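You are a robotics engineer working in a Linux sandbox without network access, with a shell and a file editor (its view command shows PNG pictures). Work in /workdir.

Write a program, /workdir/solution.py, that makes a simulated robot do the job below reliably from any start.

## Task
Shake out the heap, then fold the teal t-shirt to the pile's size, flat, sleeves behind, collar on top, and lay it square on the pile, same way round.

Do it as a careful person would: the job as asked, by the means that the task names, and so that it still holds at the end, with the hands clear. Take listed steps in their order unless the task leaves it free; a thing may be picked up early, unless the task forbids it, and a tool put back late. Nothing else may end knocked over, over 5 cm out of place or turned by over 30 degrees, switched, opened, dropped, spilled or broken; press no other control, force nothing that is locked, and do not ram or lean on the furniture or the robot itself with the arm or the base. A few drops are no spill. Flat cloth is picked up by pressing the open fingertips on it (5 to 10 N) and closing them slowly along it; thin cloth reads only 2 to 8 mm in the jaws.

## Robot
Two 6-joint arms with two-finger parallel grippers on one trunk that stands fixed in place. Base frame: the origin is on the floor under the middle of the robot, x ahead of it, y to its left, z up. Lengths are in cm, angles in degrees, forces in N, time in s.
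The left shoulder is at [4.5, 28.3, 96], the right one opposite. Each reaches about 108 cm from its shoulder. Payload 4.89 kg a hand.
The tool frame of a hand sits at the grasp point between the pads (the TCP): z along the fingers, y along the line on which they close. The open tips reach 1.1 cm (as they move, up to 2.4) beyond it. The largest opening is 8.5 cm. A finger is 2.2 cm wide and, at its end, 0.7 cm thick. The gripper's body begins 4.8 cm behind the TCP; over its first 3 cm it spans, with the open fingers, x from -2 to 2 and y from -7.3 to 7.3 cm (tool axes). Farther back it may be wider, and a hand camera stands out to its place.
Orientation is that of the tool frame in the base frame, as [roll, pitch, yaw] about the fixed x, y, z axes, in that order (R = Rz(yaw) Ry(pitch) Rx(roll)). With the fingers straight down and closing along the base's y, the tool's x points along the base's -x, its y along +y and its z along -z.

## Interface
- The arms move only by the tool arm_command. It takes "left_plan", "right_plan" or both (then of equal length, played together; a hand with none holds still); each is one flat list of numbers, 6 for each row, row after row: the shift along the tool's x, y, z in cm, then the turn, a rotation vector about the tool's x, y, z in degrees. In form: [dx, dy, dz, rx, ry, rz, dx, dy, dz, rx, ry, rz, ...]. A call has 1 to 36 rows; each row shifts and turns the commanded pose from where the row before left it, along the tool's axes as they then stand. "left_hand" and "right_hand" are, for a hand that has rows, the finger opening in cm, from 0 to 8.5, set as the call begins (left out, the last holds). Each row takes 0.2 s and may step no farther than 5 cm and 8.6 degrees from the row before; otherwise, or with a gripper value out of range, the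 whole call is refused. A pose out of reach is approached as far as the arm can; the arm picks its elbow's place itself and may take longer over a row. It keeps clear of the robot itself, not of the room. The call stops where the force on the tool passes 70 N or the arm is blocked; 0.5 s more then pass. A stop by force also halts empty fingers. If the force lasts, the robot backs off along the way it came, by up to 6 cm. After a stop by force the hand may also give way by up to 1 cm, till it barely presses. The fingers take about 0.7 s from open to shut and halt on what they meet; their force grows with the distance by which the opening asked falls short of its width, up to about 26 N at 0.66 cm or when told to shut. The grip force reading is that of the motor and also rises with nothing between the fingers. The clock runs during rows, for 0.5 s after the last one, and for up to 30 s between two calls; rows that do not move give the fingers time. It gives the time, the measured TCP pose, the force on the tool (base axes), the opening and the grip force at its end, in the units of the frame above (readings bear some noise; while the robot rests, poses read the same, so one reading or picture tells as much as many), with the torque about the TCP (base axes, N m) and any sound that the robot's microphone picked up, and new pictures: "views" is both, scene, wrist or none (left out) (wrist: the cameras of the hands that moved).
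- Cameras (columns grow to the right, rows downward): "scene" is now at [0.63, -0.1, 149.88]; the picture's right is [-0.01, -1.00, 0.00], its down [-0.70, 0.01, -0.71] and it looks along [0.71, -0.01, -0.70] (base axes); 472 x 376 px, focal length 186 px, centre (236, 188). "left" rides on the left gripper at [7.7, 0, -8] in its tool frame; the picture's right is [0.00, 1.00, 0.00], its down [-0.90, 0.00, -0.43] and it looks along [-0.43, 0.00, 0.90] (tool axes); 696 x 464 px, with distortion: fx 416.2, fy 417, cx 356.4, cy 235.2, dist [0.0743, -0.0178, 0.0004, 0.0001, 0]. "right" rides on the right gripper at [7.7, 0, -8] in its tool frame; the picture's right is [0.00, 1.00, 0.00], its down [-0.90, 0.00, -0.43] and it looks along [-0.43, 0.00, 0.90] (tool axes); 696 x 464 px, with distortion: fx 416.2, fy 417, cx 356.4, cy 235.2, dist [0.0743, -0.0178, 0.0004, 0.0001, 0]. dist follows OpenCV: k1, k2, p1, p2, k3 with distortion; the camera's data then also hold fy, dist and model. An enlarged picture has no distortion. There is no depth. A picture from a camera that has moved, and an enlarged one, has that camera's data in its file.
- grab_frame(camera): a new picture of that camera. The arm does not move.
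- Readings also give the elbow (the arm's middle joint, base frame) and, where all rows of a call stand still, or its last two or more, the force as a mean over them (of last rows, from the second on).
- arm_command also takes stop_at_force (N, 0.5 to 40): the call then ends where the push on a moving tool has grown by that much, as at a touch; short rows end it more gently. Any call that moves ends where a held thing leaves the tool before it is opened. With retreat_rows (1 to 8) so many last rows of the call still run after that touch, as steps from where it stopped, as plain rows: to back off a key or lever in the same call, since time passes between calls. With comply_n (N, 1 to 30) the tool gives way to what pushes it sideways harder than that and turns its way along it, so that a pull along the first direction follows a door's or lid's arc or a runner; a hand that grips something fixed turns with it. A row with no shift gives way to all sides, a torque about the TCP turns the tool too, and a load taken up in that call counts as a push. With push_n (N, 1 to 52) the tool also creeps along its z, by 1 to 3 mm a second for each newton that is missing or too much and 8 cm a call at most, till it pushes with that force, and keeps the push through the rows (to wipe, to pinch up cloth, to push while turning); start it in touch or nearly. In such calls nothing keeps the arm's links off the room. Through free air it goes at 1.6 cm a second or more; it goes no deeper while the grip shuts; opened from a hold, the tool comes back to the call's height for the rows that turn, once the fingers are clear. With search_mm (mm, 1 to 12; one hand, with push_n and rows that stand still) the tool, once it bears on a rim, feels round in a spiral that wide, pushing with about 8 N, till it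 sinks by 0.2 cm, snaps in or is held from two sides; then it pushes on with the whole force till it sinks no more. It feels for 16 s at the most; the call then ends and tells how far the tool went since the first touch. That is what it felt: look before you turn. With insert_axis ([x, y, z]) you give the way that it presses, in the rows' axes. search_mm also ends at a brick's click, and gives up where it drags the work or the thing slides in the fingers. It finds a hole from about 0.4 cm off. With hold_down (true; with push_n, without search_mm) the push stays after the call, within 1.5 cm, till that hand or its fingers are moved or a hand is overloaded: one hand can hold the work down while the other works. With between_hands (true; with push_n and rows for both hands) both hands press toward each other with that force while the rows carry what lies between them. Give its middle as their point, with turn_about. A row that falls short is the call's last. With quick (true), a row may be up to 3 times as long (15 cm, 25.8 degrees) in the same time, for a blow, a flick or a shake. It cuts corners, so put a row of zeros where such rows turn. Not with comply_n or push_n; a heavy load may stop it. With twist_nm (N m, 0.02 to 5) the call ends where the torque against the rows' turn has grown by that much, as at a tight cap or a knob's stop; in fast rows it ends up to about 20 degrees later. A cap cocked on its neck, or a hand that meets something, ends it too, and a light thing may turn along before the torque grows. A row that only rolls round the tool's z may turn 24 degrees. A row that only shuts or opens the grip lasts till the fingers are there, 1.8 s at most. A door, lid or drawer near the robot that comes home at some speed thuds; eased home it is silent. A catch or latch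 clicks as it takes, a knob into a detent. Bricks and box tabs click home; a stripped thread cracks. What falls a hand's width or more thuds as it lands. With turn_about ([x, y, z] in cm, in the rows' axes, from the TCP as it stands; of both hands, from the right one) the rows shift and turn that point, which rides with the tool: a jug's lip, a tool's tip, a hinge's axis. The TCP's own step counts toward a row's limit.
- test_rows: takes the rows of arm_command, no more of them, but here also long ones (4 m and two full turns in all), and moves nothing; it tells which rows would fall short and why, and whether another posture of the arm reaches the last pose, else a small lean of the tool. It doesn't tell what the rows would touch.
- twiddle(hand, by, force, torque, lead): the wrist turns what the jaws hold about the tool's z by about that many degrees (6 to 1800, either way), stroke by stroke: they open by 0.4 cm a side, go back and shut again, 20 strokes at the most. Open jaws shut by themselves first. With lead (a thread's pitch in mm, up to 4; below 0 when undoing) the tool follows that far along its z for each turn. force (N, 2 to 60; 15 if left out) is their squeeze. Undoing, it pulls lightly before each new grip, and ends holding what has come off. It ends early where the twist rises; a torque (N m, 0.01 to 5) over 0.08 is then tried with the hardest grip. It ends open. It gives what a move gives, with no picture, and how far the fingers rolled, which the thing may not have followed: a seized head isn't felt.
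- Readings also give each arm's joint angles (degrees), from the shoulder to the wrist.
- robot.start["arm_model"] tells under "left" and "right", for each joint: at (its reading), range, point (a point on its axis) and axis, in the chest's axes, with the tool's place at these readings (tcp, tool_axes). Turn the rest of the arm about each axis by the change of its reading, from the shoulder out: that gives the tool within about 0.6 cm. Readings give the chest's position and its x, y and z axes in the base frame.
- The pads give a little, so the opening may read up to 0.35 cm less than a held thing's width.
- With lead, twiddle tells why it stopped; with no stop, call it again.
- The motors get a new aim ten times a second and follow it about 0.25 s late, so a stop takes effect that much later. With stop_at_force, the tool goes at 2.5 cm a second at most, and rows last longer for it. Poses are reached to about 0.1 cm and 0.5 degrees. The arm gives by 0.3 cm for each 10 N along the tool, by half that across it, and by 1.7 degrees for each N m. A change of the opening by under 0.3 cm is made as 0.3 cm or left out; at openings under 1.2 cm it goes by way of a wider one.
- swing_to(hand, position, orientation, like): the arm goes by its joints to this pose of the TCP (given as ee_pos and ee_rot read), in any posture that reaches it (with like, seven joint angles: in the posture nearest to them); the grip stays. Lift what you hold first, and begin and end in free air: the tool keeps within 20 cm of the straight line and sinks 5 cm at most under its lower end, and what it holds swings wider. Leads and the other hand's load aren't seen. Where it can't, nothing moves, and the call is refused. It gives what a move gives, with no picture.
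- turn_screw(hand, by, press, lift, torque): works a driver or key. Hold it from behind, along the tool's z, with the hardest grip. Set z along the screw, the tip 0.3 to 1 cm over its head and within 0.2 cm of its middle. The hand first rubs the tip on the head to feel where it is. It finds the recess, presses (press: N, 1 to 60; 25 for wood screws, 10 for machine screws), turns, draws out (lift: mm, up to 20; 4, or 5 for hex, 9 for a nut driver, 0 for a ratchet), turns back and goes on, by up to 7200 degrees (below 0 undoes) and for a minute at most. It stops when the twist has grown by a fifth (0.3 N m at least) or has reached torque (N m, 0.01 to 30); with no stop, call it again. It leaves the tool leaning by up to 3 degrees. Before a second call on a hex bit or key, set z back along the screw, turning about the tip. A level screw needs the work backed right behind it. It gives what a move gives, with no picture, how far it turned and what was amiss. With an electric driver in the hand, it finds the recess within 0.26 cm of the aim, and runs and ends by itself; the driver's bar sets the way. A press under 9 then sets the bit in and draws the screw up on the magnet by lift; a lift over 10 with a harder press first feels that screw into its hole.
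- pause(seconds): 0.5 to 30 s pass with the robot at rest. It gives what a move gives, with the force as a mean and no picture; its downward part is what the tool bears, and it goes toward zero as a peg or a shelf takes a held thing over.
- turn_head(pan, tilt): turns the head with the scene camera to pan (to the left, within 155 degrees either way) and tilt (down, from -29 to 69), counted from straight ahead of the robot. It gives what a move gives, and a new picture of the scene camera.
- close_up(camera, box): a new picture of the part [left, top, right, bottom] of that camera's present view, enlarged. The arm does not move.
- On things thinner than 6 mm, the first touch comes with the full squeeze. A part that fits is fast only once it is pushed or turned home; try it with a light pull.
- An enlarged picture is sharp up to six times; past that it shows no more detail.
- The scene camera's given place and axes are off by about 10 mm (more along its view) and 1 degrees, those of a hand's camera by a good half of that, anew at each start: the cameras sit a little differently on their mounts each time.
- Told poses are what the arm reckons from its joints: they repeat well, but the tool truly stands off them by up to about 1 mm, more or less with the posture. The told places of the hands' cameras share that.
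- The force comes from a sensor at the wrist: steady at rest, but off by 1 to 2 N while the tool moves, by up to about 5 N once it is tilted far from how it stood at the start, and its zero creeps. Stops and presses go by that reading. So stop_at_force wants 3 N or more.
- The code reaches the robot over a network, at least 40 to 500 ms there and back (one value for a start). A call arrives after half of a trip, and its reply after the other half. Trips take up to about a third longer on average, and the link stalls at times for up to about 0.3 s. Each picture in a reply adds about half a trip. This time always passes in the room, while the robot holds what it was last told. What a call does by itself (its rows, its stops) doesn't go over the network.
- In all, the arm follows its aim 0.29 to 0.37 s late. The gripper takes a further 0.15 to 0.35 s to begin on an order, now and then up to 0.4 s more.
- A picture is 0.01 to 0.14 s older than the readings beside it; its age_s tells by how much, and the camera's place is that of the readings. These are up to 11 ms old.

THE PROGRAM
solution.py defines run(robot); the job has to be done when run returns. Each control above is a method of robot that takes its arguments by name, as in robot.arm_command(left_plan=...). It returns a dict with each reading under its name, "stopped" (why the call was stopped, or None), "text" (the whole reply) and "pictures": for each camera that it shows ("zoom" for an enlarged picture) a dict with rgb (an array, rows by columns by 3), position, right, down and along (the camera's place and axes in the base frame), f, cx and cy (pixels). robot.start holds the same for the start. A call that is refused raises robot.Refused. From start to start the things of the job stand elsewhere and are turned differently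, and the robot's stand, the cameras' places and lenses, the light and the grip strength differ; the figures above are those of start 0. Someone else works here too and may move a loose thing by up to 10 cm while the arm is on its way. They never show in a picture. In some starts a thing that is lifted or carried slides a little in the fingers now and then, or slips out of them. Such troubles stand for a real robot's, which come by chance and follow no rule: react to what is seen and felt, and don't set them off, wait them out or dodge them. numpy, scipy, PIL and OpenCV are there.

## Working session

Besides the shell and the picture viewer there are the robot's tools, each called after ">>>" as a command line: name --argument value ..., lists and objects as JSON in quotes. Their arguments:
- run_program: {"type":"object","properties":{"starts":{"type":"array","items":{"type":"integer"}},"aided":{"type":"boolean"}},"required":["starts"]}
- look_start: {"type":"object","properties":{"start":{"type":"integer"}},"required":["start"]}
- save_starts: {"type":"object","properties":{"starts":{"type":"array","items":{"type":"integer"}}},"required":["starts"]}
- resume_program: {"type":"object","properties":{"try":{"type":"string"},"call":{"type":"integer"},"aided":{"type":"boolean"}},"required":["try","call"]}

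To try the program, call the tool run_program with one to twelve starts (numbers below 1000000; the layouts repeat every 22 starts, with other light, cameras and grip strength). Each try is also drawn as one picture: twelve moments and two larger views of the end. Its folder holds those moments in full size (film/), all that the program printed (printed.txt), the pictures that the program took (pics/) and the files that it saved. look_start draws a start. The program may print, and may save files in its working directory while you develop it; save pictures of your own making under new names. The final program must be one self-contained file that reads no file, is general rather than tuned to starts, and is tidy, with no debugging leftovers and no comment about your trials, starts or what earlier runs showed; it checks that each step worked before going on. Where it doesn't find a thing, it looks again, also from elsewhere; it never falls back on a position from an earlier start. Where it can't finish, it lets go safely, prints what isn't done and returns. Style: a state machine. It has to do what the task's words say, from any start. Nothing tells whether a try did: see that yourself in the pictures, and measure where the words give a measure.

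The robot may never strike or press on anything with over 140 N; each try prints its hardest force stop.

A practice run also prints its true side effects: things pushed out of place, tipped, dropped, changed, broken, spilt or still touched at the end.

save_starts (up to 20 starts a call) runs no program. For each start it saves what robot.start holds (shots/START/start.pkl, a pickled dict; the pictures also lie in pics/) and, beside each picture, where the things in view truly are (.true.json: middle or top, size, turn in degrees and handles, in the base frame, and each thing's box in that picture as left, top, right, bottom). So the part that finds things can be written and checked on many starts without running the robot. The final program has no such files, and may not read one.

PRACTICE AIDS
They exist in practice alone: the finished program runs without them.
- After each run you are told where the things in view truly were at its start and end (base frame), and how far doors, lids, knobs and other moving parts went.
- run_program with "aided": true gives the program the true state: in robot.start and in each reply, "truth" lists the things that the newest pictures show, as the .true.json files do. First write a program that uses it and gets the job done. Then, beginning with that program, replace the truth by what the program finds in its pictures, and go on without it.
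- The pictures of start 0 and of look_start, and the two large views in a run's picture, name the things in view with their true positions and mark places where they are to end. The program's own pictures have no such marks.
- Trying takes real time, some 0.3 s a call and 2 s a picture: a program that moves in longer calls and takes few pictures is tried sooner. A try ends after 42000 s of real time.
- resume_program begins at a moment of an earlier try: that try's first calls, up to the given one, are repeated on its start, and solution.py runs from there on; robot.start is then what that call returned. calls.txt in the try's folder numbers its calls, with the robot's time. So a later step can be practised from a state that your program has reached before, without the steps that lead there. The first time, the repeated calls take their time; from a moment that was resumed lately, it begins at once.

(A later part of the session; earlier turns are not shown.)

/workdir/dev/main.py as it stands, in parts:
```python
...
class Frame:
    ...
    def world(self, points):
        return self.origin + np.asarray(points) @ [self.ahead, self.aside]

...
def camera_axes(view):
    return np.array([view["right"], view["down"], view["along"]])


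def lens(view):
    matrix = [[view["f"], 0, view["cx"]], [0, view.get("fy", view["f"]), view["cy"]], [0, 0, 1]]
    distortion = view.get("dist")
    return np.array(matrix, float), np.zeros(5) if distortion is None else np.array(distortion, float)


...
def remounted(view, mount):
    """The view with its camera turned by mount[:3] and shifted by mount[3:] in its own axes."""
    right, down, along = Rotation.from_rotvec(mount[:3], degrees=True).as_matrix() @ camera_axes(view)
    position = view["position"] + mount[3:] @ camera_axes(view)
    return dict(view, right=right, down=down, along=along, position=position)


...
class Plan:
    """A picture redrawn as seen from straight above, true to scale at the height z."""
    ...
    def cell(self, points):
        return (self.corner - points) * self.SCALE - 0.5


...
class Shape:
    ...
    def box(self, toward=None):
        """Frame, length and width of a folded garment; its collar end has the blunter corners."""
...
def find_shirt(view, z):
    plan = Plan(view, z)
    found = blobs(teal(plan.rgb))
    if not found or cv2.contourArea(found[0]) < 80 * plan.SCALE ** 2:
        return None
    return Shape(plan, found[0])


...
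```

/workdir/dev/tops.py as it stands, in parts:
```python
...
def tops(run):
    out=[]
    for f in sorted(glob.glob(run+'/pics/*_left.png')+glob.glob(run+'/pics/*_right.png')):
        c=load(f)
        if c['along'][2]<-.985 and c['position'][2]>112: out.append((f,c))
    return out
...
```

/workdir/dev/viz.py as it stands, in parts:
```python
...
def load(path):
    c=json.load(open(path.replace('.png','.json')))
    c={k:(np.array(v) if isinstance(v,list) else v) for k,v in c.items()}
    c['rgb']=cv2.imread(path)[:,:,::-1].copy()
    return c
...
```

>>> run_program --starts '[70,71,72,73,74,75,76,77,78,79,80,81]' --aided false

```text
start 70: the program ran to its end; ended at 235 s after 104 calls; force stops 0; side effects: none; picture: runs/025_start70/film.png
truly, at the start (base frame, cm): small teal t-shirt middle [73.5, 2.5, 76.2], its own corners (two of the hem, then the upper outer ends) [[67.4, 2.1, 73.1], [70.9, 1.5, 73.2], [76.9, -6.7, 73.1], [68.4, 10.0, 73.1]], the middle of its top edge [83.2, 0.7, 73.2], 21% lying open; folded small t-shirt middle [82.7, -25.4, 76.1], turned -83.0 degrees; folded small t-shirt middle [82.7, -24.6, 74.0], turned -85.0 degrees
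truly, at the end (base frame, cm): small teal t-shirt middle [81.6, -25.1, 78.5], its own corners (two of the hem, then the upper outer ends) [[88.6, -20.0, 78.0], [88.5, -28.3, 78.3], [86.1, -20.8, 78.9], [85.1, -26.5, 78.3]], the middle of its top edge [93.2, -24.0, 77.3], 30% lying open; folded small t-shirt middle [82.7, -25.4, 76.1], turned -83.0 degrees

start 71: the program ran to its end; ended at 675 s after 323 calls; force stops 0; side effects: none; picture: runs/025_start71/film.png
truly, at the start (base frame, cm): small teal t-shirt middle [73.5, 2.5, 76.2], its own corners (two of the hem, then the upper outer ends) [[67.4, 2.1, 73.1], [70.9, 1.5, 73.2], [76.9, -6.7, 73.1], [68.4, 10.0, 73.1]], the middle of its top edge [83.2, 0.7, 73.2], 21% lying open; folded small t-shirt middle [86.1, -32.7, 76.1], turned -108.0 degrees; folded small t-shirt middle [85.9, -32.2, 74.0], turned -111.0 degrees; narrow chimney middle [70.0, -70.5, 76.5], turned -90.0 degrees; pan ring middle [87.5, -67.0, 74.2], turned -70.0 degrees
truly, at the end (base frame, cm): small teal t-shirt middle [84.6, -32.8, 78.6], its own corners (two of the hem, then the upper outer ends) [[91.9, -32.9, 77.9], [92.1, -36.7, 77.4], [88.9, -32.8, 79.2], [89.8, -34.3, 77.6]], the middle of its top edge [95.4, -37.1, 77.7], 27% lying open; folded small t-shirt middle [85.8, -33.3, 76.1], turned -103.0 degrees
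The shirt does not lie neatly on the pile.
shake_out: the right hand does not hold the cloth
lay_by_shoulders: the right hand cannot pinch at [99.  3.]
lay_by_shoulders: the right hand cannot pinch at [99.  3.]
lay_by_shoulders: the right hand cannot pinch at [99.  3.]

start 72: the program ran to its end; ended at 255 s after 120 calls; force stops 0; side effects: none; picture: runs/025_start72/film.png
truly, at the start (base frame, cm): small teal t-shirt middle [73.5, 2.5, 76.2], its own corners (two of the hem, then the upper outer ends) [[67.4, 2.1, 73.1], [70.9, 1.5, 73.2], [76.9, -6.7, 73.1], [68.4, 10.0, 73.1]], the middle of its top edge [83.2, 0.7, 73.2], 21% lying open; folded small t-shirt middle [81.4, -38.6, 76.1], turned -113.0 degrees; folded small t-shirt middle [81.2, -37.7, 74.0], turned -116.0 degrees
truly, at the end (base frame, cm): small teal t-shirt middle [80.8, -38.2, 78.4], its own corners (two of the hem, then the upper outer ends) [[89.3, -37.8, 77.4], [85.6, -42.7, 77.9], [87.3, -35.7, 79.1], [83.6, -41.8, 78.9]], the middle of its top edge [92.2, -41.5, 77.3], 29% lying open; folded small t-shirt middle [81.2, -38.8, 76.1], turned -110.0 degrees

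start 73: the program ran to its end; ended at 488 s after 254 calls; force stops 0; side effects: none; picture: runs/025_start73/film.png
truly, at the start (base frame, cm): small teal t-shirt middle [73.5, 2.5, 76.2], its own corners (two of the hem, then the upper outer ends) [[67.4, 2.1, 73.1], [70.9, 1.5, 73.2], [76.9, -6.7, 73.1], [68.4, 10.0, 73.1]], the middle of its top edge [83.2, 0.7, 73.2], 21% lying open; folded small t-shirt middle [80.0, -27.6, 76.1], turned -112.0 degrees; folded small t-shirt middle [79.8, -26.8, 74.0], turned -114.0 degrees
truly, at the end (base frame, cm): small teal t-shirt middle [81.1, -29.6, 78.7], its own corners (two of the hem, then the upper outer ends) [[87.6, -26.8, 77.3], [82.7, -33.8, 77.3], [85.8, -31.2, 79.1], [87.5, -31.7, 78.0]], the middle of its top edge [90.8, -34.7, 77.3], 29% lying open; folded small t-shirt middle [81.5, -30.0, 76.1], turned -114.0 degrees
lay_by_shoulders: the right hand does not hold the cloth
lay_by_shoulders: the right hand does not hold the cloth
lay_by_shoulders: the right hand does not hold the cloth
lay_by_shoulders: the right hand does not hold the cloth

start 74: the program ran to its end; ended at 271 s after 111 calls; force stops 0; side effects: none; picture: runs/025_start74/film.png
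truly, at the start (base frame, cm): small teal t-shirt middle [73.5, 2.5, 76.2], its own corners (two of the hem, then the upper outer ends) [[67.4, 2.1, 73.1], [70.9, 1.5, 73.2], [76.9, -6.7, 73.1], [68.4, 10.0, 73.1]], the middle of its top edge [83.2, 0.7, 73.2], 21% lying open; folded small t-shirt middle [85.6, -36.2, 76.1], turned -71.0 degrees; folded small t-shirt middle [85.4, -35.6, 74.0], turned -74.0 degrees; narrow chimney middle [70.0, -70.5, 76.5], turned -90.0 degrees
truly, at the end (base frame, cm): small teal t-shirt middle [83.8, -36.6, 78.4], its own corners (two of the hem, then the upper outer ends) [[88.2, -31.9, 77.3], [91.5, -38.8, 77.9], [88.4, -30.8, 78.9], [89.3, -36.7, 78.1]], the middle of its top edge [93.9, -32.6, 77.3], 29% lying open; folded small t-shirt middle [84.5, -36.6, 76.1], turned -71.0 degrees

start 75: the program ran to its end; ended at 223 s after 103 calls; force stops 1, the hardest at 70 N; side effects: none; picture: runs/025_start75/film.png
truly, at the start (base frame, cm): small teal t-shirt middle [73.5, 2.5, 76.2], its own corners (two of the hem, then the upper outer ends) [[67.4, 2.1, 73.1], [70.9, 1.5, 73.2], [76.9, -6.7, 73.1], [68.4, 10.0, 73.1]], the middle of its top edge [83.2, 0.7, 73.2], 21% lying open; folded small t-shirt middle [86.0, -31.2, 76.1], turned -79.0 degrees; folded small t-shirt middle [86.0, -30.3, 74.0], turned -82.0 degrees
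truly, at the end (base frame, cm): small teal t-shirt middle [85.3, -31.3, 78.3], its own corners (two of the hem, then the upper outer ends) [[91.5, -25.6, 77.6], [92.3, -36.9, 78.7], [91.5, -27.8, 78.1], [88.2, -30.3, 77.9]], the middle of its top edge [97.3, -29.3, 77.3], 30% lying open; folded small t-shirt middle [86.0, -31.2, 76.1], turned -79.0 degrees

start 76: the program ran to its end; ended at 317 s after 142 calls; force stops 0; side effects: none; picture: runs/025_start76/film.png
truly, at the start (base frame, cm): small teal t-shirt middle [73.5, 2.5, 76.2], its own corners (two of the hem, then the upper outer ends) [[67.4, 2.1, 73.1], [70.9, 1.5, 73.2], [76.9, -6.7, 73.1], [68.4, 10.0, 73.1]], the middle of its top edge [83.2, 0.7, 73.2], 21% lying open; folded small t-shirt middle [82.4, -38.3, 76.1], turned -94.0 degrees; folded small t-shirt middle [82.3, -38.4, 74.0], turned -97.0 degrees
truly, at the end (base frame, cm): small teal t-shirt middle [82.2, -38.6, 78.3], its own corners (two of the hem, then the upper outer ends) [[90.8, -35.0, 77.7], [90.0, -45.3, 77.3], [88.7, -35.2, 79.1], [86.9, -40.5, 78.0]], the middle of its top edge [93.3, -39.3, 77.3], 29% lying open; folded small t-shirt middle [82.5, -38.5, 76.1], turned -92.0 degrees

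start 77: the program ran to its end; ended at 281 s after 119 calls; force stops 0; side effects: none; picture: runs/025_start77/film.png
truly, at the start (base frame, cm): small teal t-shirt middle [73.5, 2.5, 76.2], its own corners (two of the hem, then the upper outer ends) [[67.4, 2.1, 73.1], [70.9, 1.5, 73.2], [76.9, -6.7, 73.1], [68.4, 10.0, 73.1]], the middle of its top edge [83.2, 0.7, 73.2], 21% lying open; folded small t-shirt middle [83.0, -40.9, 76.1], turned -98.0 degrees; folded small t-shirt middle [82.8, -41.1, 74.0], turned -101.0 degrees
truly, at the end (base frame, cm): small teal t-shirt middle [81.8, -41.2, 78.4], its own corners (two of the hem, then the upper outer ends) [[89.6, -39.6, 77.5], [87.4, -46.2, 77.9], [89.1, -39.1, 78.9], [85.1, -42.4, 77.8]], the middle of its top edge [93.5, -43.1, 77.3], 29% lying open; folded small t-shirt middle [82.8, -40.8, 76.1], turned -96.0 degrees

start 78: the program ran to its end; ended at 236 s after 100 calls; force stops 0; side effects: none; picture: runs/025_start78/film.png
truly, at the start (base frame, cm): small teal t-shirt middle [73.5, 2.5, 76.2], its own corners (two of the hem, then the upper outer ends) [[67.3, 2.1, 73.1], [70.9, 1.6, 73.2], [76.9, -6.7, 73.1], [68.4, 10.0, 73.1]], the middle of its top edge [83.2, 0.8, 73.2], 21% lying open; folded small t-shirt middle [79.3, -34.2, 76.1], turned -100.0 degrees; folded small t-shirt middle [79.2, -34.3, 74.0], turned -103.0 degrees
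truly, at the end (base frame, cm): small teal t-shirt middle [78.4, -34.0, 78.5], its own corners (two of the hem, then the upper outer ends) [[86.5, -29.0, 77.7], [85.5, -37.5, 77.7], [84.6, -32.5, 78.1], [81.6, -32.6, 78.0]], the middle of its top edge [89.7, -37.3, 77.3], 29% lying open; folded small t-shirt middle [79.3, -34.2, 76.1], turned -100.0 degrees

start 79: the program ran to its end; ended at 218 s after 100 calls; force stops 0; side effects: none; picture: runs/025_start79/film.png
truly, at the start (base frame, cm): small teal t-shirt middle [73.5, 2.5, 76.2], its own corners (two of the hem, then the upper outer ends) [[67.4, 2.1, 73.1], [70.9, 1.5, 73.2], [76.9, -6.7, 73.1], [68.4, 10.0, 73.1]], the middle of its top edge [83.2, 0.7, 73.2], 21% lying open; folded small t-shirt middle [78.5, -32.4, 76.1], turned -75.0 degrees; folded small t-shirt middle [78.4, -31.5, 74.0], turned -78.0 degrees
truly, at the end (base frame, cm): small teal t-shirt middle [77.1, -33.1, 78.6], its own corners (two of the hem, then the upper outer ends) [[82.9, -27.0, 77.9], [84.9, -34.7, 77.8], [81.8, -32.3, 79.2], [80.0, -33.3, 77.7]], the middle of its top edge [88.7, -31.2, 77.3], 28% lying open; folded small t-shirt middle [78.5, -32.4, 76.1], turned -75.0 degrees

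start 80: the program ran to its end; ended at 257 s after 123 calls; force stops 0; side effects: none; picture: runs/025_start80/film.png
truly, at the start (base frame, cm): small teal t-shirt middle [73.5, 2.5, 76.2], its own corners (two of the hem, then the upper outer ends) [[67.4, 2.1, 73.1], [70.9, 1.5, 73.2], [76.9, -6.7, 73.1], [68.4, 10.0, 73.1]], the middle of its top edge [83.2, 0.7, 73.2], 21% lying open; folded small t-shirt middle [90.1, -35.6, 76.1], turned -99.0 degrees; folded small t-shirt middle [90.0, -35.8, 74.0], turned -101.0 degrees
truly, at the end (base frame, cm): small teal t-shirt middle [89.8, -34.1, 78.5], its own corners (two of the hem, then the upper outer ends) [[95.5, -28.5, 77.5], [92.4, -39.7, 77.6], [97.4, -34.0, 78.1], [95.5, -35.3, 77.3]], the middle of its top edge [102.2, -33.7, 76.1], 29% lying open; folded small t-shirt middle [89.7, -35.7, 76.1], turned -94.0 degrees

start 81: the program ran to its end; ended at 447 s after 201 calls; force stops 0; side effects: none; picture: runs/025_start81/film.png
truly, at the start (base frame, cm): small teal t-shirt middle [73.5, 2.5, 76.2], its own corners (two of the hem, then the upper outer ends) [[67.4, 2.1, 73.1], [70.9, 1.5, 73.2], [76.9, -6.7, 73.1], [68.4, 10.0, 73.1]], the middle of its top edge [83.2, 0.7, 73.2], 21% lying open; folded small t-shirt middle [83.3, -41.3, 76.1], turned -79.0 degrees; folded small t-shirt middle [83.3, -40.4, 74.0], turned -82.0 degrees; narrow chimney middle [70.0, -70.5, 76.5], turned -90.0 degrees; pan ring middle [87.5, -67.0, 74.2], turned -70.0 degrees
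truly, at the end (base frame, cm): small teal t-shirt middle [83.0, -42.0, 78.2], its own corners (two of the hem, then the upper outer ends) [[88.8, -36.5, 77.8], [90.8, -46.0, 77.3], [88.4, -37.3, 78.6], [87.7, -40.2, 77.8]], the middle of its top edge [94.3, -39.2, 77.2], 30% lying open; folded small t-shirt middle [83.3, -41.9, 76.1], turned -77.0 degrees
lay_by_shoulders: an edge of the shirt is not where it should be
```

```bash
cd /workdir; ls runs/025_start70 runs/025_start70/pics runs/025_start70/film; cat dev/t14.py | head -30; mkdir -p keep; for r in runs/025_start*; do mkdir -p keep/$(basename $r); cp -r $r/pics $r/film keep/$(basename $r)/; done; du -sh keep; cat runs/025_start75/calls.txt | head -120 | tr '\n' '|'
```

```text
runs/025_start70:
calls.txt
film
film.png
pics
printed.txt
solution.py

runs/025_start70/film:
00_0s.png
01_23s.png
02_36s.png
03_50s.png
04_71s.png
05_87s.png
06_102s.png
07_121s.png
08_148s.png
09_176s.png
10_196s.png
11_235s.png

runs/025_start70/pics:
000_left.json
000_left.png
000_right.json
000_right.png
000_scene.json
000_scene.png
002_left.json
002_left.png
003_right.json
003_right.png
005_left.json
005_left.png
006_right.json
006_right.png
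009_left.json
009_left.png
010_right.json
010_right.png
014_right.json
014_right.png
020_right.json
020_right.png
023_left.json
023_left.png
035_scene.json
035_scene.png
037_left.json
037_left.png
059_left.json
059_left.png
076_left.json
076_left.png
091_left.json
091_left.png
105_left.json
105_left.png
108_right.json
108_right.png
111_right.json
111_right.png
113_left.json
113_left.png
132_right.json
132_right.png
import sys,glob,json,re,cv2,numpy as np
sys.path.insert(0,'dev'); from main import *
def load(f):
    j=json.load(open(f[:-4]+'.json')); v={k:(np.array(x) if isinstance(x,list) else x) for k,x in j.items()}
    v['rgb']=cv2.imread(f)[...,::-1].copy(); return v
if __name__=='__main__':
  T=[]
  for r in sys.argv[1:]:
    fs=sorted(glob.glob(r+'/pics/*.png'))
    k=[i for i,f in enumerate(fs) if f.endswith('scene.png') and not f.endswith('000_scene.png')]
    if not k: continue
    f=fs[k[0]+1]; v=load(f); S=find_shirt(v,73.4)
    im=S.plan.rgb[...,::-1].copy()
    L=open(r+'/log.txt').read().split('\n'); j=[k for k in range(len(L)) if "'scene'" in L[k]][0]
    c=eval(re.search(r"own_corners': (\[\[.*?\]\])",L[j+2]).group(1))
    for n,p in zip('ABCD',c):
        q=tuple(np.int32(S.plan.cell(np.array(p[:2]))[::-1])); cv2.circle(im,q,2,(0,0,255),-1); cv2.putText(im,n+'%.0f'%(p[2]-73),(q[0]+3,q[1]),0,.35,(0,0,255),1)
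    for p,_ in S.corners(): cv2.circle(im,tuple(np.int32(S.plan.cell(p)[::-1])),2,(255,255,255),-1)
    g=[l for l in L[j+2:j+9] if re.search(r' w0\.\d',l)][0]; p=np.array(g[g.find(':[')+2:].split()[:2],float)
    cv2.circle(im,tuple(np.int32(S.plan.cell(p)[::-1])),4,(0,255,255),1)
    im=cv2.getRectSubPix(im,(200,170),tuple(map(float,S.plan.cell(np.array([76,-3]))[::-1]))); im=cv2.resize(im,None,fx=1.8,fy=1.8,interpolation=cv2.INTER_CUBIC)
    cv2.putText(im,r[5:],(2,12),0,.42,(0,255,255),1); T.append(im)
  while len(T)%4: T.append(T[0]*0)
  cv2.imwrite('pics/m.png',np.vstack([np.hstack(T[i:i+4]) for i in range(0,len(T),4)]))
169M	keep
1 1.8 s arm_command|2 1.9 s grab_frame|3 2.2 s grab_frame|4 4.3 s arm_command|5 4.5 s grab_frame|6 4.8 s grab_frame|7 6.9 s arm_command|8 7.0 s grab_frame|9 7.3 s grab_frame|10 13.1 s arm_command|11 14.6 s arm_command|12 14.7 s grab_frame|13 17.3 s arm_command|14 23.0 s arm_command|15 24.4 s arm_command|16 27.0 s arm_command|17 27.2 s grab_frame|18 30.2 s arm_command|19 30.3 s grab_frame|20 33.1 s arm_command|21 35.5 s arm_command|22 37.1 s arm_command|23 38.3 s arm_command|24 39.9 s arm_command|25 43.8 s arm_command|26 47.0 s arm_command|27 47.1 s grab_frame|28 51.8 s arm_command|29 52.0 s grab_frame|30 54.3 s arm_command|31 55.9 s arm_command|32 57.1 s arm_command|33 58.7 s arm_command|34 61.9 s arm_command|35 62.9 s arm_command|36 63.9 s arm_command|37 64.9 s arm_command|38 66.0 s arm_command|39 68.3 s arm_command|40 73.4 s arm_command|41 75.0 s arm_command|42 76.4 s arm_command|43 78.6 s arm_command|44 78.8 s grab_frame|45 81.8 s arm_command|46 83.4 s arm_command|47 84.6 s arm_command|48 85.8 s arm_command|49 87.4 s arm_command|50 91.5 s arm_command|51 95.0 s arm_command|52 101.2 s arm_command|53 102.8 s arm_command|54 104.3 s arm_command|55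 106.7 s arm_command|56 106.9 s grab_frame|57 111.2 s arm_command|58 112.6 s arm_command|59 113.8 s arm_command|60 115.0 s arm_command|61 120.8 s arm_command|62 123.8 s arm_command|63 127.5 s arm_command|64 129.0 s arm_command|65 130.4 s arm_command|66 133.0 s arm_command|67 135.8 s arm_command|68 136.0 s grab_frame|69 139.6 s arm_command|70 141.0 s arm_command|71 142.2 s arm_command|72 143.4 s arm_command|73 149.2 s arm_command|74 152.2 s arm_command|75 155.9 s arm_command|76 157.5 s arm_command|77 158.9 s arm_command|78 162.0 s arm_command|79 164.8 s arm_command|80 165.0 s grab_frame|81 167.7 s arm_command|82 169.1 s arm_command|83 169.3 s grab_frame|84 171.2 s arm_command|85 171.4 s grab_frame|86 174.5 s arm_command|87 174.7 s grab_frame|88 178.6 s arm_command|89 180.0 s arm_command|90 181.2 s arm_command|91 182.4 s arm_command|92 185.4 s arm_command|93 191.7 s arm_command|94 195.5 s arm_command|95 196.9 s arm_command|96 199.5 s arm_command|97 202.1 s arm_command|98 206.4 s arm_command|99 215.3 s arm_command|100 218.7 s arm_command|101 219.9 s arm_command|102 222.5 s arm_command|103 222.7 s grab_frame|
```

View /workdir/runs/025_start75/film.png

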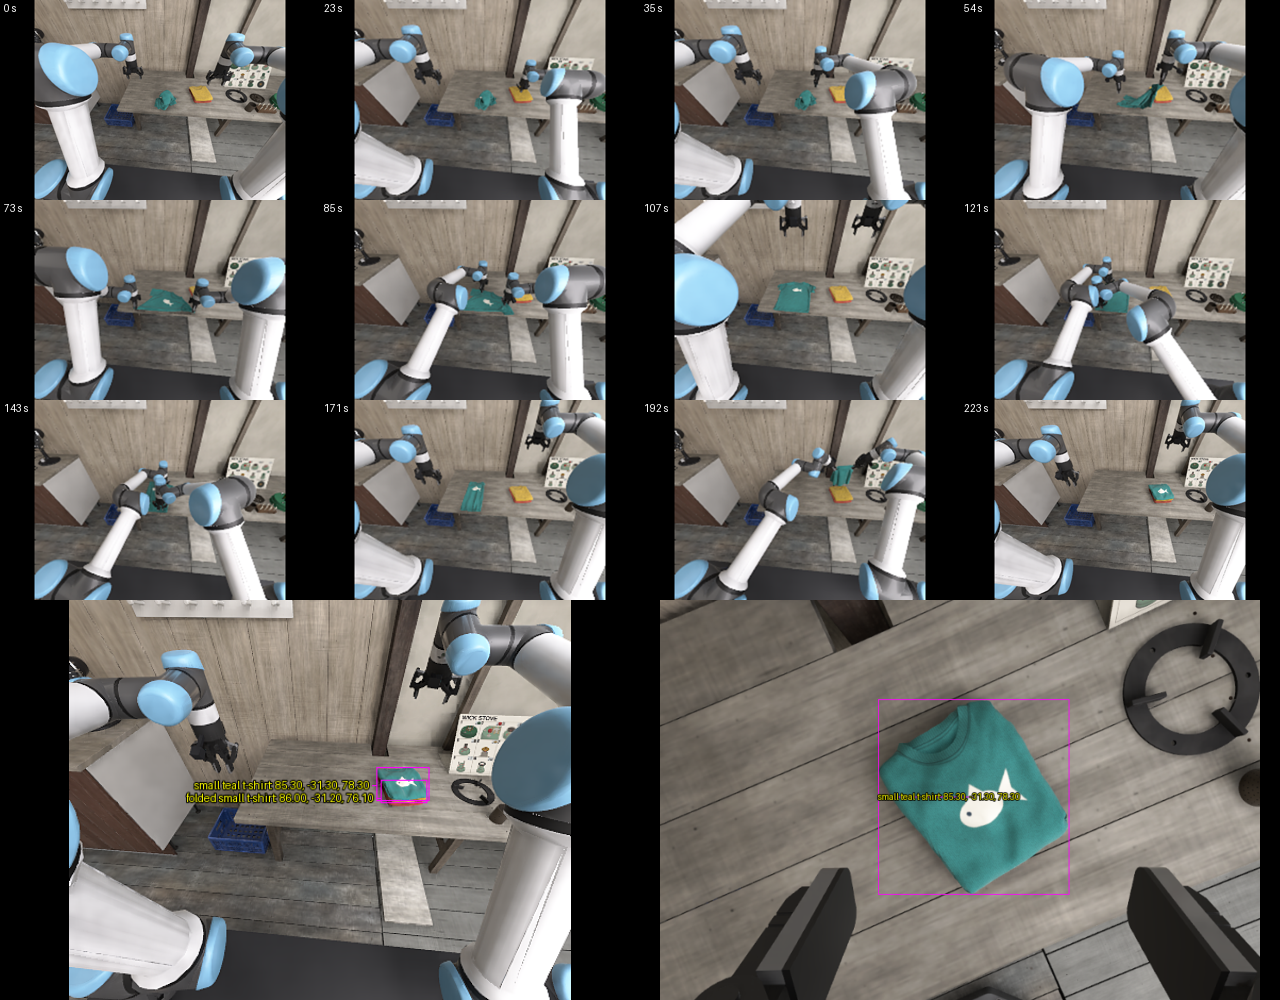

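```bash
cd /workdir; cat > dev/ends.py <<'EOF'
import sys,glob,cv2,numpy as np
sys.path.insert(0,'dev'); from t14 import load
from main import *
T=[]
for r in sys.argv[1:]:
    f=sorted(glob.glob(r+'/pics/*_right.png'))[-1]; v=load(f); S=find_shirt(v,78.7)
    fr,L,W=S.box(0) if False else min((S.box(a) for a in (-20,0,20)),key=lambda b:b[1]*b[2])
    # crop raw image around the packet, collar up
    def px(p):
        q=lens(v)[0]@camera_axes(v)@(np.r_[p,78.7]-v['position']); return q[:2]/q[2]
    src=np.float32([px(fr.world(p)) for p in ((16,16),(16,-16),(-16,-16),(-16,16))])
    im=cv2.warpPerspective(v['rgb'][...,::-1],cv2.getPerspectiveTransform(src,np.float32([(0,0),(340,0),(340,340),(0,340)])),(340,340),flags=cv2.INTER_CUBIC)
    cv2.putText(im,'%s %.1fx%.1f a%.0f'%(r.split('start')[-1],L,W,fr.angle),(2,14),0,.5,(0,255,255),1); T.append(im)
    print(r,fr.origin.round(1),round(fr.angle,1),round(L,1),round(W,1),round(S.area/L/W,2))
while len(T)%4: T.append(T[0]*0)
cv2.imwrite('pics/m.png',np.vstack([np.hstack(T[i:i+4]) for i in range(0,len(T),4)]))
EOF
python3 dev/ends.py runs/025_start*; for r in runs/025_start*; do sed -n '13,14p' $r/calls.txt | tr '\n' ' '; echo; done; cat runs/025_start75/printed.txt
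```

```text
runs/025_start70 [ 83.9 -24.6] 9.0 23.4 19.5 0.93
runs/025_start71 [ 86.2 -33. ] -12.0 23.1 18.4 0.92
runs/025_start72 [ 81.8 -38.8] -15.0 23.1 18.4 0.91
runs/025_start73 [ 83.  -29.3] -26.0 23.7 19.7 0.86
runs/025_start74 [ 84.5 -36.4] 20.5 22.9 19.3 0.89
runs/025_start75 [ 85.8 -32.2] 11.5 23.3 19.7 0.93
runs/025_start76 [ 83.1 -38.5] -2.5 22.6 20.2 0.89
runs/025_start77 [ 83.1 -41.7] -7.0 23.0 19.7 0.91
runs/025_start78 [ 79.1 -33.4] -11.5 23.4 19.6 0.91
runs/025_start79 [ 77.9 -33.1] 16.5 23.2 18.7 0.91
runs/025_start80 [ 90.  -34.8] 2.5 24.1 19.6 0.87
runs/025_start81 [ 83.4 -41.5] 15.5 23.1 19.7 0.94
13 17.4 s arm_command 14 23.0 s arm_command 
13 15.8 s arm_command 14 21.3 s arm_command 
13 17.2 s arm_command 14 22.8 s arm_command 
13 16.8 s arm_command 14 22.2 s arm_command 
13 21.4 s arm_command 14 27.1 s arm_command 
13 17.3 s arm_command 14 23.0 s arm_command 
13 17.4 s arm_command 14 22.8 s arm_command 
13 19.3 s arm_command 14 25.1 s arm_command 
13 19.1 s arm_command 14 24.6 s arm_command 
13 17.7 s arm_command 14 23.2 s arm_command 
13 16.0 s arm_command 14 21.5 s arm_command 
13 15.5 s arm_command 14 20.9 s arm_command 
```

View /workdir/pics/m.png

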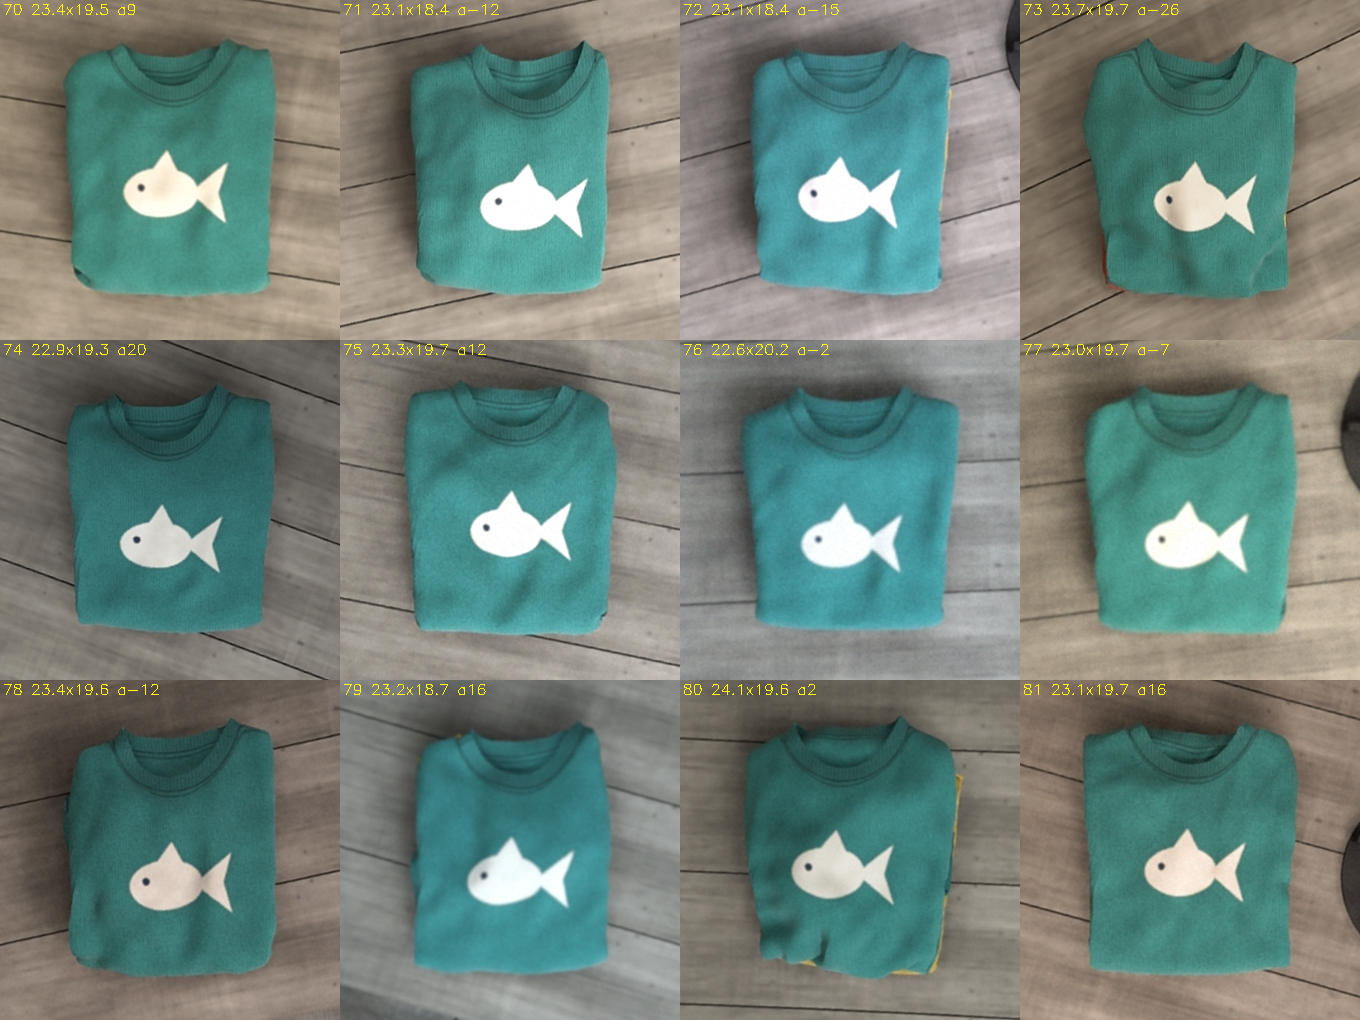

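```bash
cd /workdir; python3 - <<'EOF'
import glob
for s in (75,79,78,70):
    L=[l.split() for l in open(f'runs/025_start{s}/calls.txt')]
    t=0; o=[]
    for l in L:
        o.append(f"{l[0]}{'g' if 'grab' in l[3] else ''}:{float(l[1])-t:.1f}"); t=float(l[1])
    print(s,' '.join(o)); print()
EOF
grep -A12 "===== fold_left_side" runs/023_start68/log.txt | cut -c1-200; cat runs/025_start75/pics/$(ls runs/025_start75/pics | grep json | tail -1) | head -c 1200; ls runs/025_start75/pics | grep png | tr '\n' ' '; ls runs/025_start79/pics | grep png | tr '\n' ' '
```

```text
75 1:1.8 2g:0.1 3g:0.3 4:2.1 5g:0.2 6g:0.3 7:2.1 8g:0.1 9g:0.3 10:5.8 11:1.5 12g:0.1 13:2.6 14:5.7 15:1.4 16:2.6 17g:0.2 18:3.0 19g:0.1 20:2.8 21:2.4 22:1.6 23:1.2 24:1.6 25:3.9 26:3.2 27g:0.1 28:4.7 29g:0.2 30:2.3 31:1.6 32:1.2 33:1.6 34:3.2 35:1.0 36:1.0 37:1.0 38:1.1 39:2.3 40:5.1 41:1.6 42:1.4 43:2.2 44g:0.2 45:3.0 46:1.6 47:1.2 48:1.2 49:1.6 50:4.1 51:3.5 52:6.2 53:1.6 54:1.5 55:2.4 56g:0.2 57:4.3 58:1.4 59:1.2 60:1.2 61:5.8 62:3.0 63:3.7 64:1.5 65:1.4 66:2.6 67:2.8 68g:0.2 69:3.6 70:1.4 71:1.2 72:1.2 73:5.8 74:3.0 75:3.7 76:1.6 77:1.4 78:3.1 79:2.8 80g:0.2 81:2.7 82:1.4 83g:0.2 84:1.9 85g:0.2 86:3.1 87g:0.2 88:3.9 89:1.4 90:1.2 91:1.2 92:3.0 93:6.3 94:3.8 95:1.4 96:2.6 97:2.6 98:4.3 99:8.9 100:3.4 101:1.2 102:2.6 103g:0.2

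79 1:1.8 2g:0.1 3g:0.3 4:2.1 5g:0.2 6g:0.2 7:2.1 8g:0.1 9g:0.3 10:6.4 11:1.4 12g:0.2 13:2.5 14:5.5 15:1.5 16:2.6 17g:0.1 18:3.0 19g:0.2 20:2.7 21:2.5 22:1.6 23:1.2 24:2.3 25:3.7 26:3.3 27g:0.2 28:4.7 29g:0.1 30:2.2 31:1.6 32:1.2 33:2.7 34:3.0 35:1.0 36:1.1 37:1.0 38:1.0 39:2.4 40:5.1 41:2.1 42:1.4 43:3.4 44g:0.2 45:3.1 46:1.6 47:1.2 48:5.9 49:3.4 50:2.6 51:6.3 52:1.6 53:1.4 54:2.5 55g:0.2 56:3.5 57:1.4 58:1.3 59:5.8 60:3.0 61:3.7 62:1.6 63:1.4 64:2.5 65:2.8 66g:0.2 67:3.4 68:1.4 69:1.2 70:1.7 71:3.0 72:3.7 73:1.6 74:1.5 75:2.2 76:2.8 77g:0.2 78:2.8 79:1.4 80g:0.1 81:1.8 82g:0.2 83:2.9 84g:0.4 85:3.0 86:1.5 87:1.2 88:1.3 89:3.2 90:6.4 91:3.9 92:1.6 93:2.7 94:2.6 95:3.4 96:8.1 97:3.4 98:1.3 99:2.6 100g:0.1

78 1:1.8 2g:0.2 3g:0.4 4:2.2 5g:0.2 6g:0.4 7:2.2 8g:0.2 9g:0.4 10:6.7 11:1.5 12g:0.2 13:2.7 14:5.5 15:1.5 16:2.7 17g:0.2 18:3.1 19g:0.2 20:2.9 21:2.5 22:1.7 23:1.3 24:5.8 25:3.8 26:3.3 27g:0.2 28:5.6 29g:0.2 30:3.2 31:1.7 32:1.3 33:2.4 34:3.1 35:1.2 36:1.0 37:1.1 38:1.1 39:1.1 40:2.5 41:5.1 42:1.7 43:1.5 44:3.5 45g:0.3 46:3.3 47:1.7 48:1.3 49:5.9 50:3.3 51:2.6 52:6.1 53:1.7 54:1.5 55:2.5 56g:0.2 57:3.5 58:1.5 59:1.3 60:5.9 61:3.1 62:3.8 63:1.7 64:1.5 65:2.4 66:3.0 67g:0.2 68:3.5 69:1.6 70:1.3 71:5.8 72:3.3 73:3.7 74:1.7 75:1.5 76:2.3 77:2.9 78g:0.2 79:2.9 80:1.4 81g:0.3 82:1.9 83g:0.2 84:3.2 85g:0.2 86:3.1 87:1.5 88:1.3 89:5.9 90:6.9 91:3.9 92:1.5 93:2.7 94:2.5 95:3.5 96:8.1 97:3.5 98:1.3 99:2.9 100g:0.2

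70 1:1.8 2g:0.2 3g:0.3 4:2.1 5g:0.2 6g:0.2 7:2.1 8g:0.2 9g:0.2 10:5.9 11:1.5 12g:0.1 13:2.6 14:5.6 15:1.4 16:2.8 17g:0.2 18:3.0 19g:0.2 20:2.7 21:2.5 22:1.6 23:1.2 24:1.3 25:2.8 26:3.7 27:3.2 28g:0.1 29:4.7 30g:0.2 31:2.3 32:1.7 33:1.2 34:5.9 35:3.0 36:1.0 37:1.2 38:1.0 39:1.1 40:1.2 41:2.4 42:5.1 43:1.6 44:1.5 45:2.4 46g:0.2 47:4.3 48:1.6 49:1.2 50:1.3 51:5.8 52:3.6 53:2.9 54:6.1 55:1.6 56:1.4 57:3.9 58g:0.1 59:3.5 60:1.4 61:1.3 62:1.2 63:5.9 64:3.1 65:3.7 66:1.6 67:1.4 68:3.4 69:3.8 70g:0.2 71:3.6 72:1.5 73:1.2 74:5.9 75:3.1 76:3.6 77:1.7 78:1.4 79:2.2 80:2.9 81g:0.2 82:2.9 83:1.5 84g:0.1 85:1.8 86g:0.2 87:3.2 88g:0.2 89:2.9 90:1.6 91:1.2 92:1.3 93:3.4 94:6.1 95:4.0 96:1.6 97:2.7 98:2.4 99:3.5 100:8.0 101:3.5 102:1.2 103:2.7 104g:0.2

===== fold_left_side
[57] t=118.3 real=2 l:[97.2 19.9 80.9 -2.3  5.9 -0.1] w3.03 f[-0.6, -0.7, -0.3] r:[64.2 22.  81.1 -2.7  0.2  0.3] w3.03 f[-0.3, 0.2, 0.4] 
[58] t=119.6 real=6 l:[97.2 19.8 73.7 -2.3  5.9 -0.1] w3.03 f[-0.1, -0.6, 0.3] r:[64.  21.8 73.6 -2.2 -0.1 -0.2] w3.03 f[-0.8, 0.0, 0.3] 
[59] t=120.7 real=15 l:[97.2 19.8 73.2 -2.3  5.9 -0.1] w3.03 f[-1.8, -0.9, 3.4] r:[64.  21.8 73.3 -2.2 -0.1 -0.2] w3.03 f[-1.2, -0.9, 5.0] 
[60] t=126.3 real=107 l:[97.3 19.8 73.3 -2.2  6.3 -0.1] w0.41 f[-1.8, 0.5, 7.4] r:[64.  21.8 73.3 -2.2  0.   0.1] w0.31 f[-0.7, -0.6, 6.1] 
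[61] t=129.4 real=51 l:[96.5  5.6 89.5 -2.4 17.5 -3.5] w0.41 f[-0.1, -0.3, -0.4] r:[63.3  7.6 89.6 -2.6  0.1 -0.3] w0.31 f[-0.3, -0.3, 0.5] 
[62] t=132.8 real=59 l:[97.1 19.6 73.9 -2.2  6.  -0.4] w0.41 f[-1.0, -1.6, 0.2] r:[63.8 21.6 74.  -2.2  0.   0. ] w0.31 f[-0.7, -0.7, 1.2] 
[63] t=135.2 real=40 l:[97.1 19.6 74.  -2.7  6.  -0.4] w3.54 f[-0.7, -0.2, -0.5] r:[63.8 21.6 73.9 -2.2  0.   0. ] w3.54 f[-0.9, -0.5, 0.6] 
[64] t=136.4 real=14 l:[95.9 19.7 85.9 -2.7  6.  -0.4] w3.54 f[-0.6, -0.5, -1.4] r:[63.9 21.6 85.9 -2.2  0.   0. ] w3.54 f[-0.3, -0.1, 0.0] 
[65] t=138.9 real=1 r:[ 53.9 -35.9 104.9  -0.3  -0.1   0.2] w3.54 f[-0.2, 0.0, 0.9] 
[66] t=141.6 real=2 l:[  71.6   10.5  128.  -172.1   24.8    3.7] w8.53 f[-0.5, 0.0, -0.8] r:[ 75.8 -28.9 127.9 157.1  22.9  -9.7] w8.53 f[-0.3, 0.0, 0.8] 
[67] grab_frame {'camera': 'left'} {'own_corners': [[60.9, 18.2, 73.2], [60.9, -1.0, 74.2], [92.4, -7.5, 73.2], [95.4, 9.3, 73.4]], 'neck': [101.6, 12.6, 73.2], 'lies_open': 0.69, 'top_z': 76.2}
SEE area 1042 print True
{"position": [85.84, -31.12, 129.77], "right": [-0.3943, -0.919, -0.0034], "down": [-0.9189, 0.3943, 0.0144], "along": [-0.0119, 0.0088, -0.9999], "f": 416.2, "cx": 356.4, "cy": 235.2, "fy": 417.0, "dist": [0.0743, -0.0178, 0.0004, 0.0001, 0], "model": "radial", "age_s": 0.021}000_left.png 000_right.png 000_scene.png 002_left.png 003_right.png 005_left.png 006_right.png 009_left.png 010_right.png 014_right.png 020_right.png 023_left.png 033_scene.png 035_left.png 055_left.png 071_left.png 087_left.png 102_left.png 105_right.png 108_right.png 110_left.png 130_right.png 000_left.png 000_right.png 000_scene.png 002_left.png 003_right.png 005_left.png 006_right.png 009_left.png 010_right.png 014_right.png 020_right.png 023_left.png 034_scene.png 036_left.png 056_left.png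 071_left.png 086_left.png 100_left.png 103_right.png 105_right.png 108_left.png 128_right.png 
```

```bash
cd /workdir; cat > dev/story.py <<'EOF'
import sys,glob,cv2,os,numpy as np
sys.path.insert(0,'dev'); from t14 import load
from main import *
cols=int(sys.argv[1]); sc=float(sys.argv[2]); T=[]
for r in sys.argv[3:]:
    for f in sorted(glob.glob(r+'/pics/*.png')):
        n=os.path.basename(f)
        if int(n[:3])<22 or 'scene' in n: continue
        v=load(f)
        if 'right' in n and os.environ.get('R') is None and v['position'][2]>120: continue
        P=Plan(v,73.4); im=P.rgb[70:385,90:470,::-1].copy(); im=cv2.resize(im,None,fx=sc,fy=sc,interpolation=cv2.INTER_AREA)
        cv2.putText(im,r.split('start')[-1]+' '+n[:-4],(2,12),0,.42,(0,255,255),1); T.append(im)
while len(T)%cols: T.append(T[0]*0)
cv2.imwrite('pics/m.png',np.vstack([np.hstack(T[i:i+cols]) for i in range(0,len(T),cols)]))
EOF
python3 dev/story.py 6 0.68 runs/025_start71
```

```text
(no output)
```

View /workdir/pics/m.png

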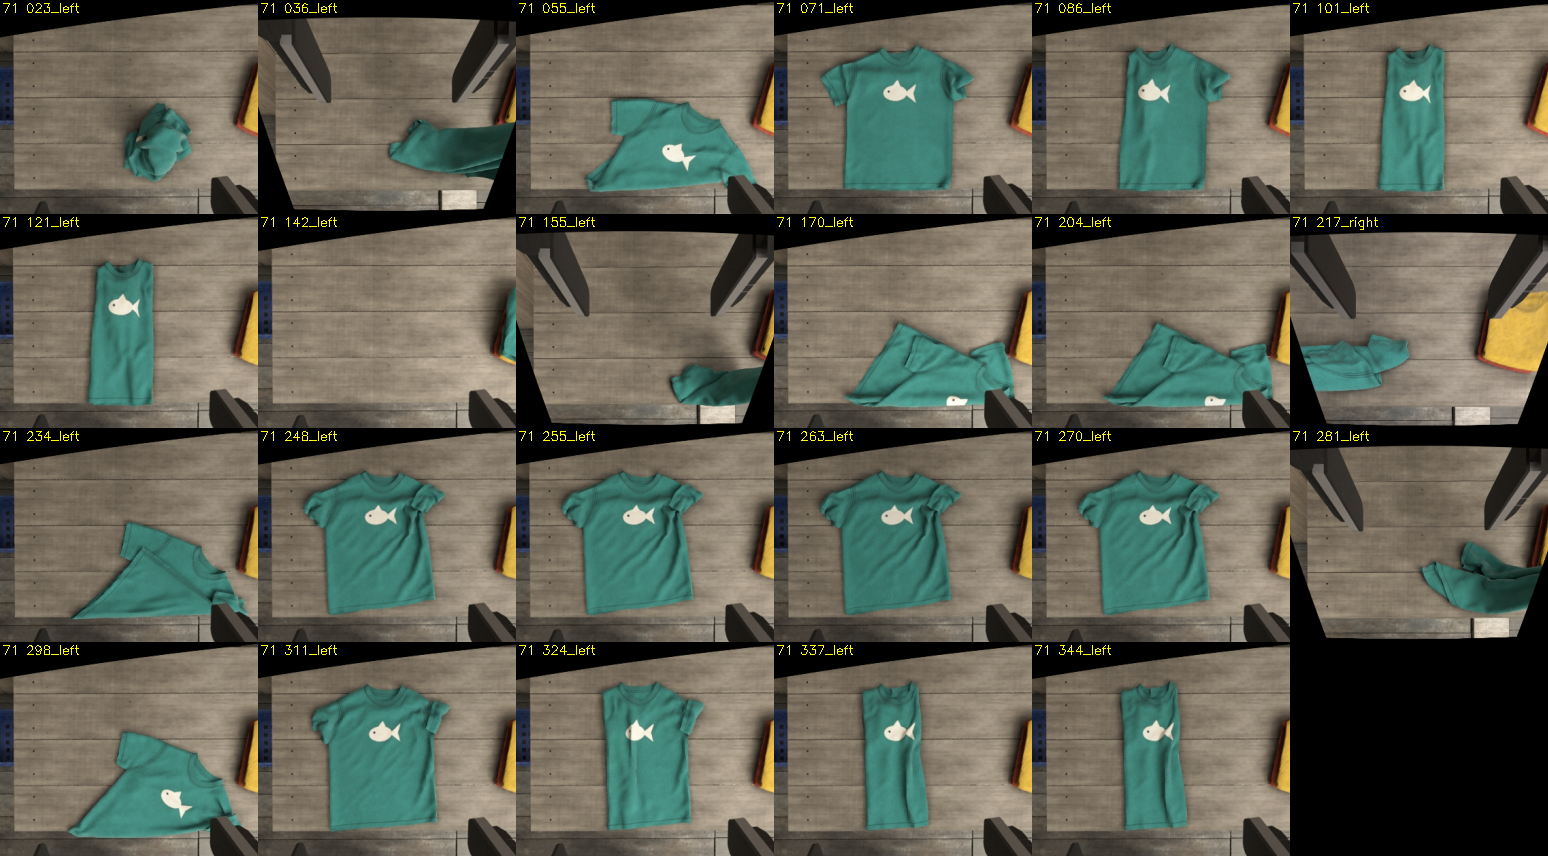

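```bash
cd /workdir; ls runs/025_start71/pics | grep right.png | tr '\n' ' '; ls runs/025_start71/film; cat > dev/rights.py <<'EOF'
import sys,glob,cv2,os,numpy as np
sys.path.insert(0,'dev'); from t14 import load
from main import *
cols=int(sys.argv[1]); T=[]
for r in sys.argv[2:]:
    c=None
    for f in sorted(glob.glob(r+'/pics/*_right.png')):
        n=os.path.basename(f); v=load(f)
        if int(n[:3])<15 or not 127<v['position'][2]<132: continue
        if c is None: c=v['position'][:2]
        P=Plan(v,77.5); im=cv2.getRectSubPix(P.rgb[...,::-1].copy(),(190,220),tuple(map(float,P.cell(c-[2,0])[::-1]))); im=cv2.resize(im,None,fx=1.5,fy=1.5,interpolation=cv2.INTER_CUBIC)
        cv2.putText(im,r.split('start')[-1]+' '+n[:-4],(2,12),0,.42,(0,255,255),1); T.append(im)
while len(T)%cols: T.append(T[0]*0)
cv2.imwrite('pics/m.png',np.vstack([np.hstack(T[i:i+cols]) for i in range(0,len(T),cols)]))
EOF
python3 dev/rights.py 5 runs/025_start71 runs/025_start80 runs/025_start73
```

```text
000_right.png 003_right.png 006_right.png 010_right.png 014_right.png 020_right.png 105_right.png 107_right.png 116_right.png 118_right.png 140_right.png 143_right.png 217_right.png 340_right.png 342_right.png 361_right.png 370_right.png 00_0s.png
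01_42s.png
02_63s.png
03_101s.png
04_133s.png
05_192s.png
06_245s.png
07_328s.png
08_386s.png
09_514s.png
10_602s.png
11_675s.png
```

View /workdir/pics/m.png

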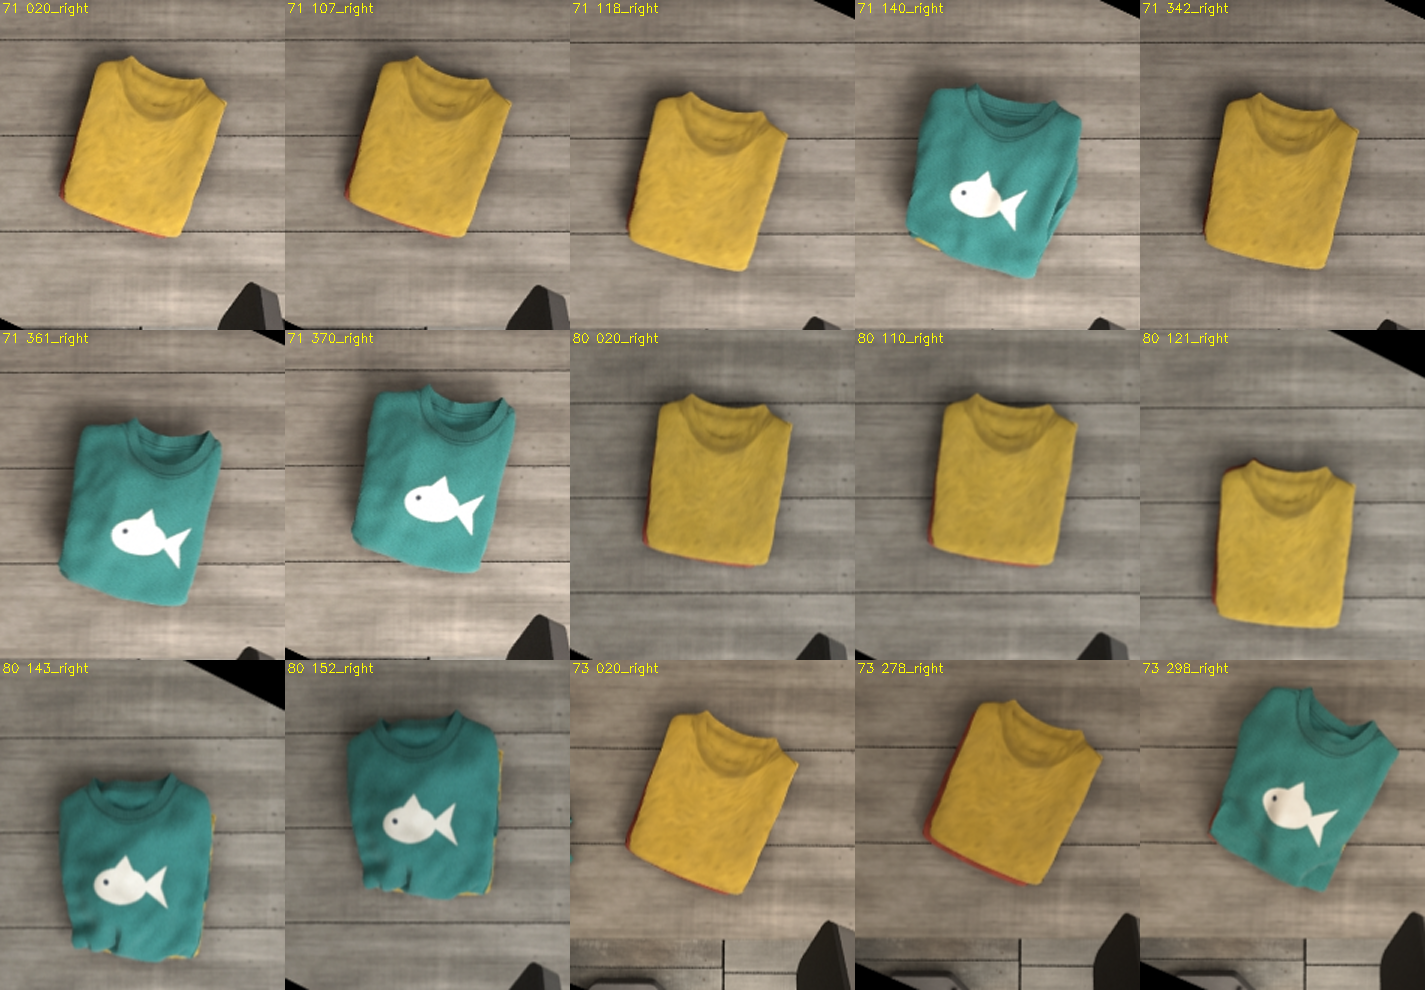

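```bash
cd /workdir; python3 dev/story.py 7 0.58 runs/025_start73 runs/025_start81 runs/025_start76
```

```text
(no output)
```

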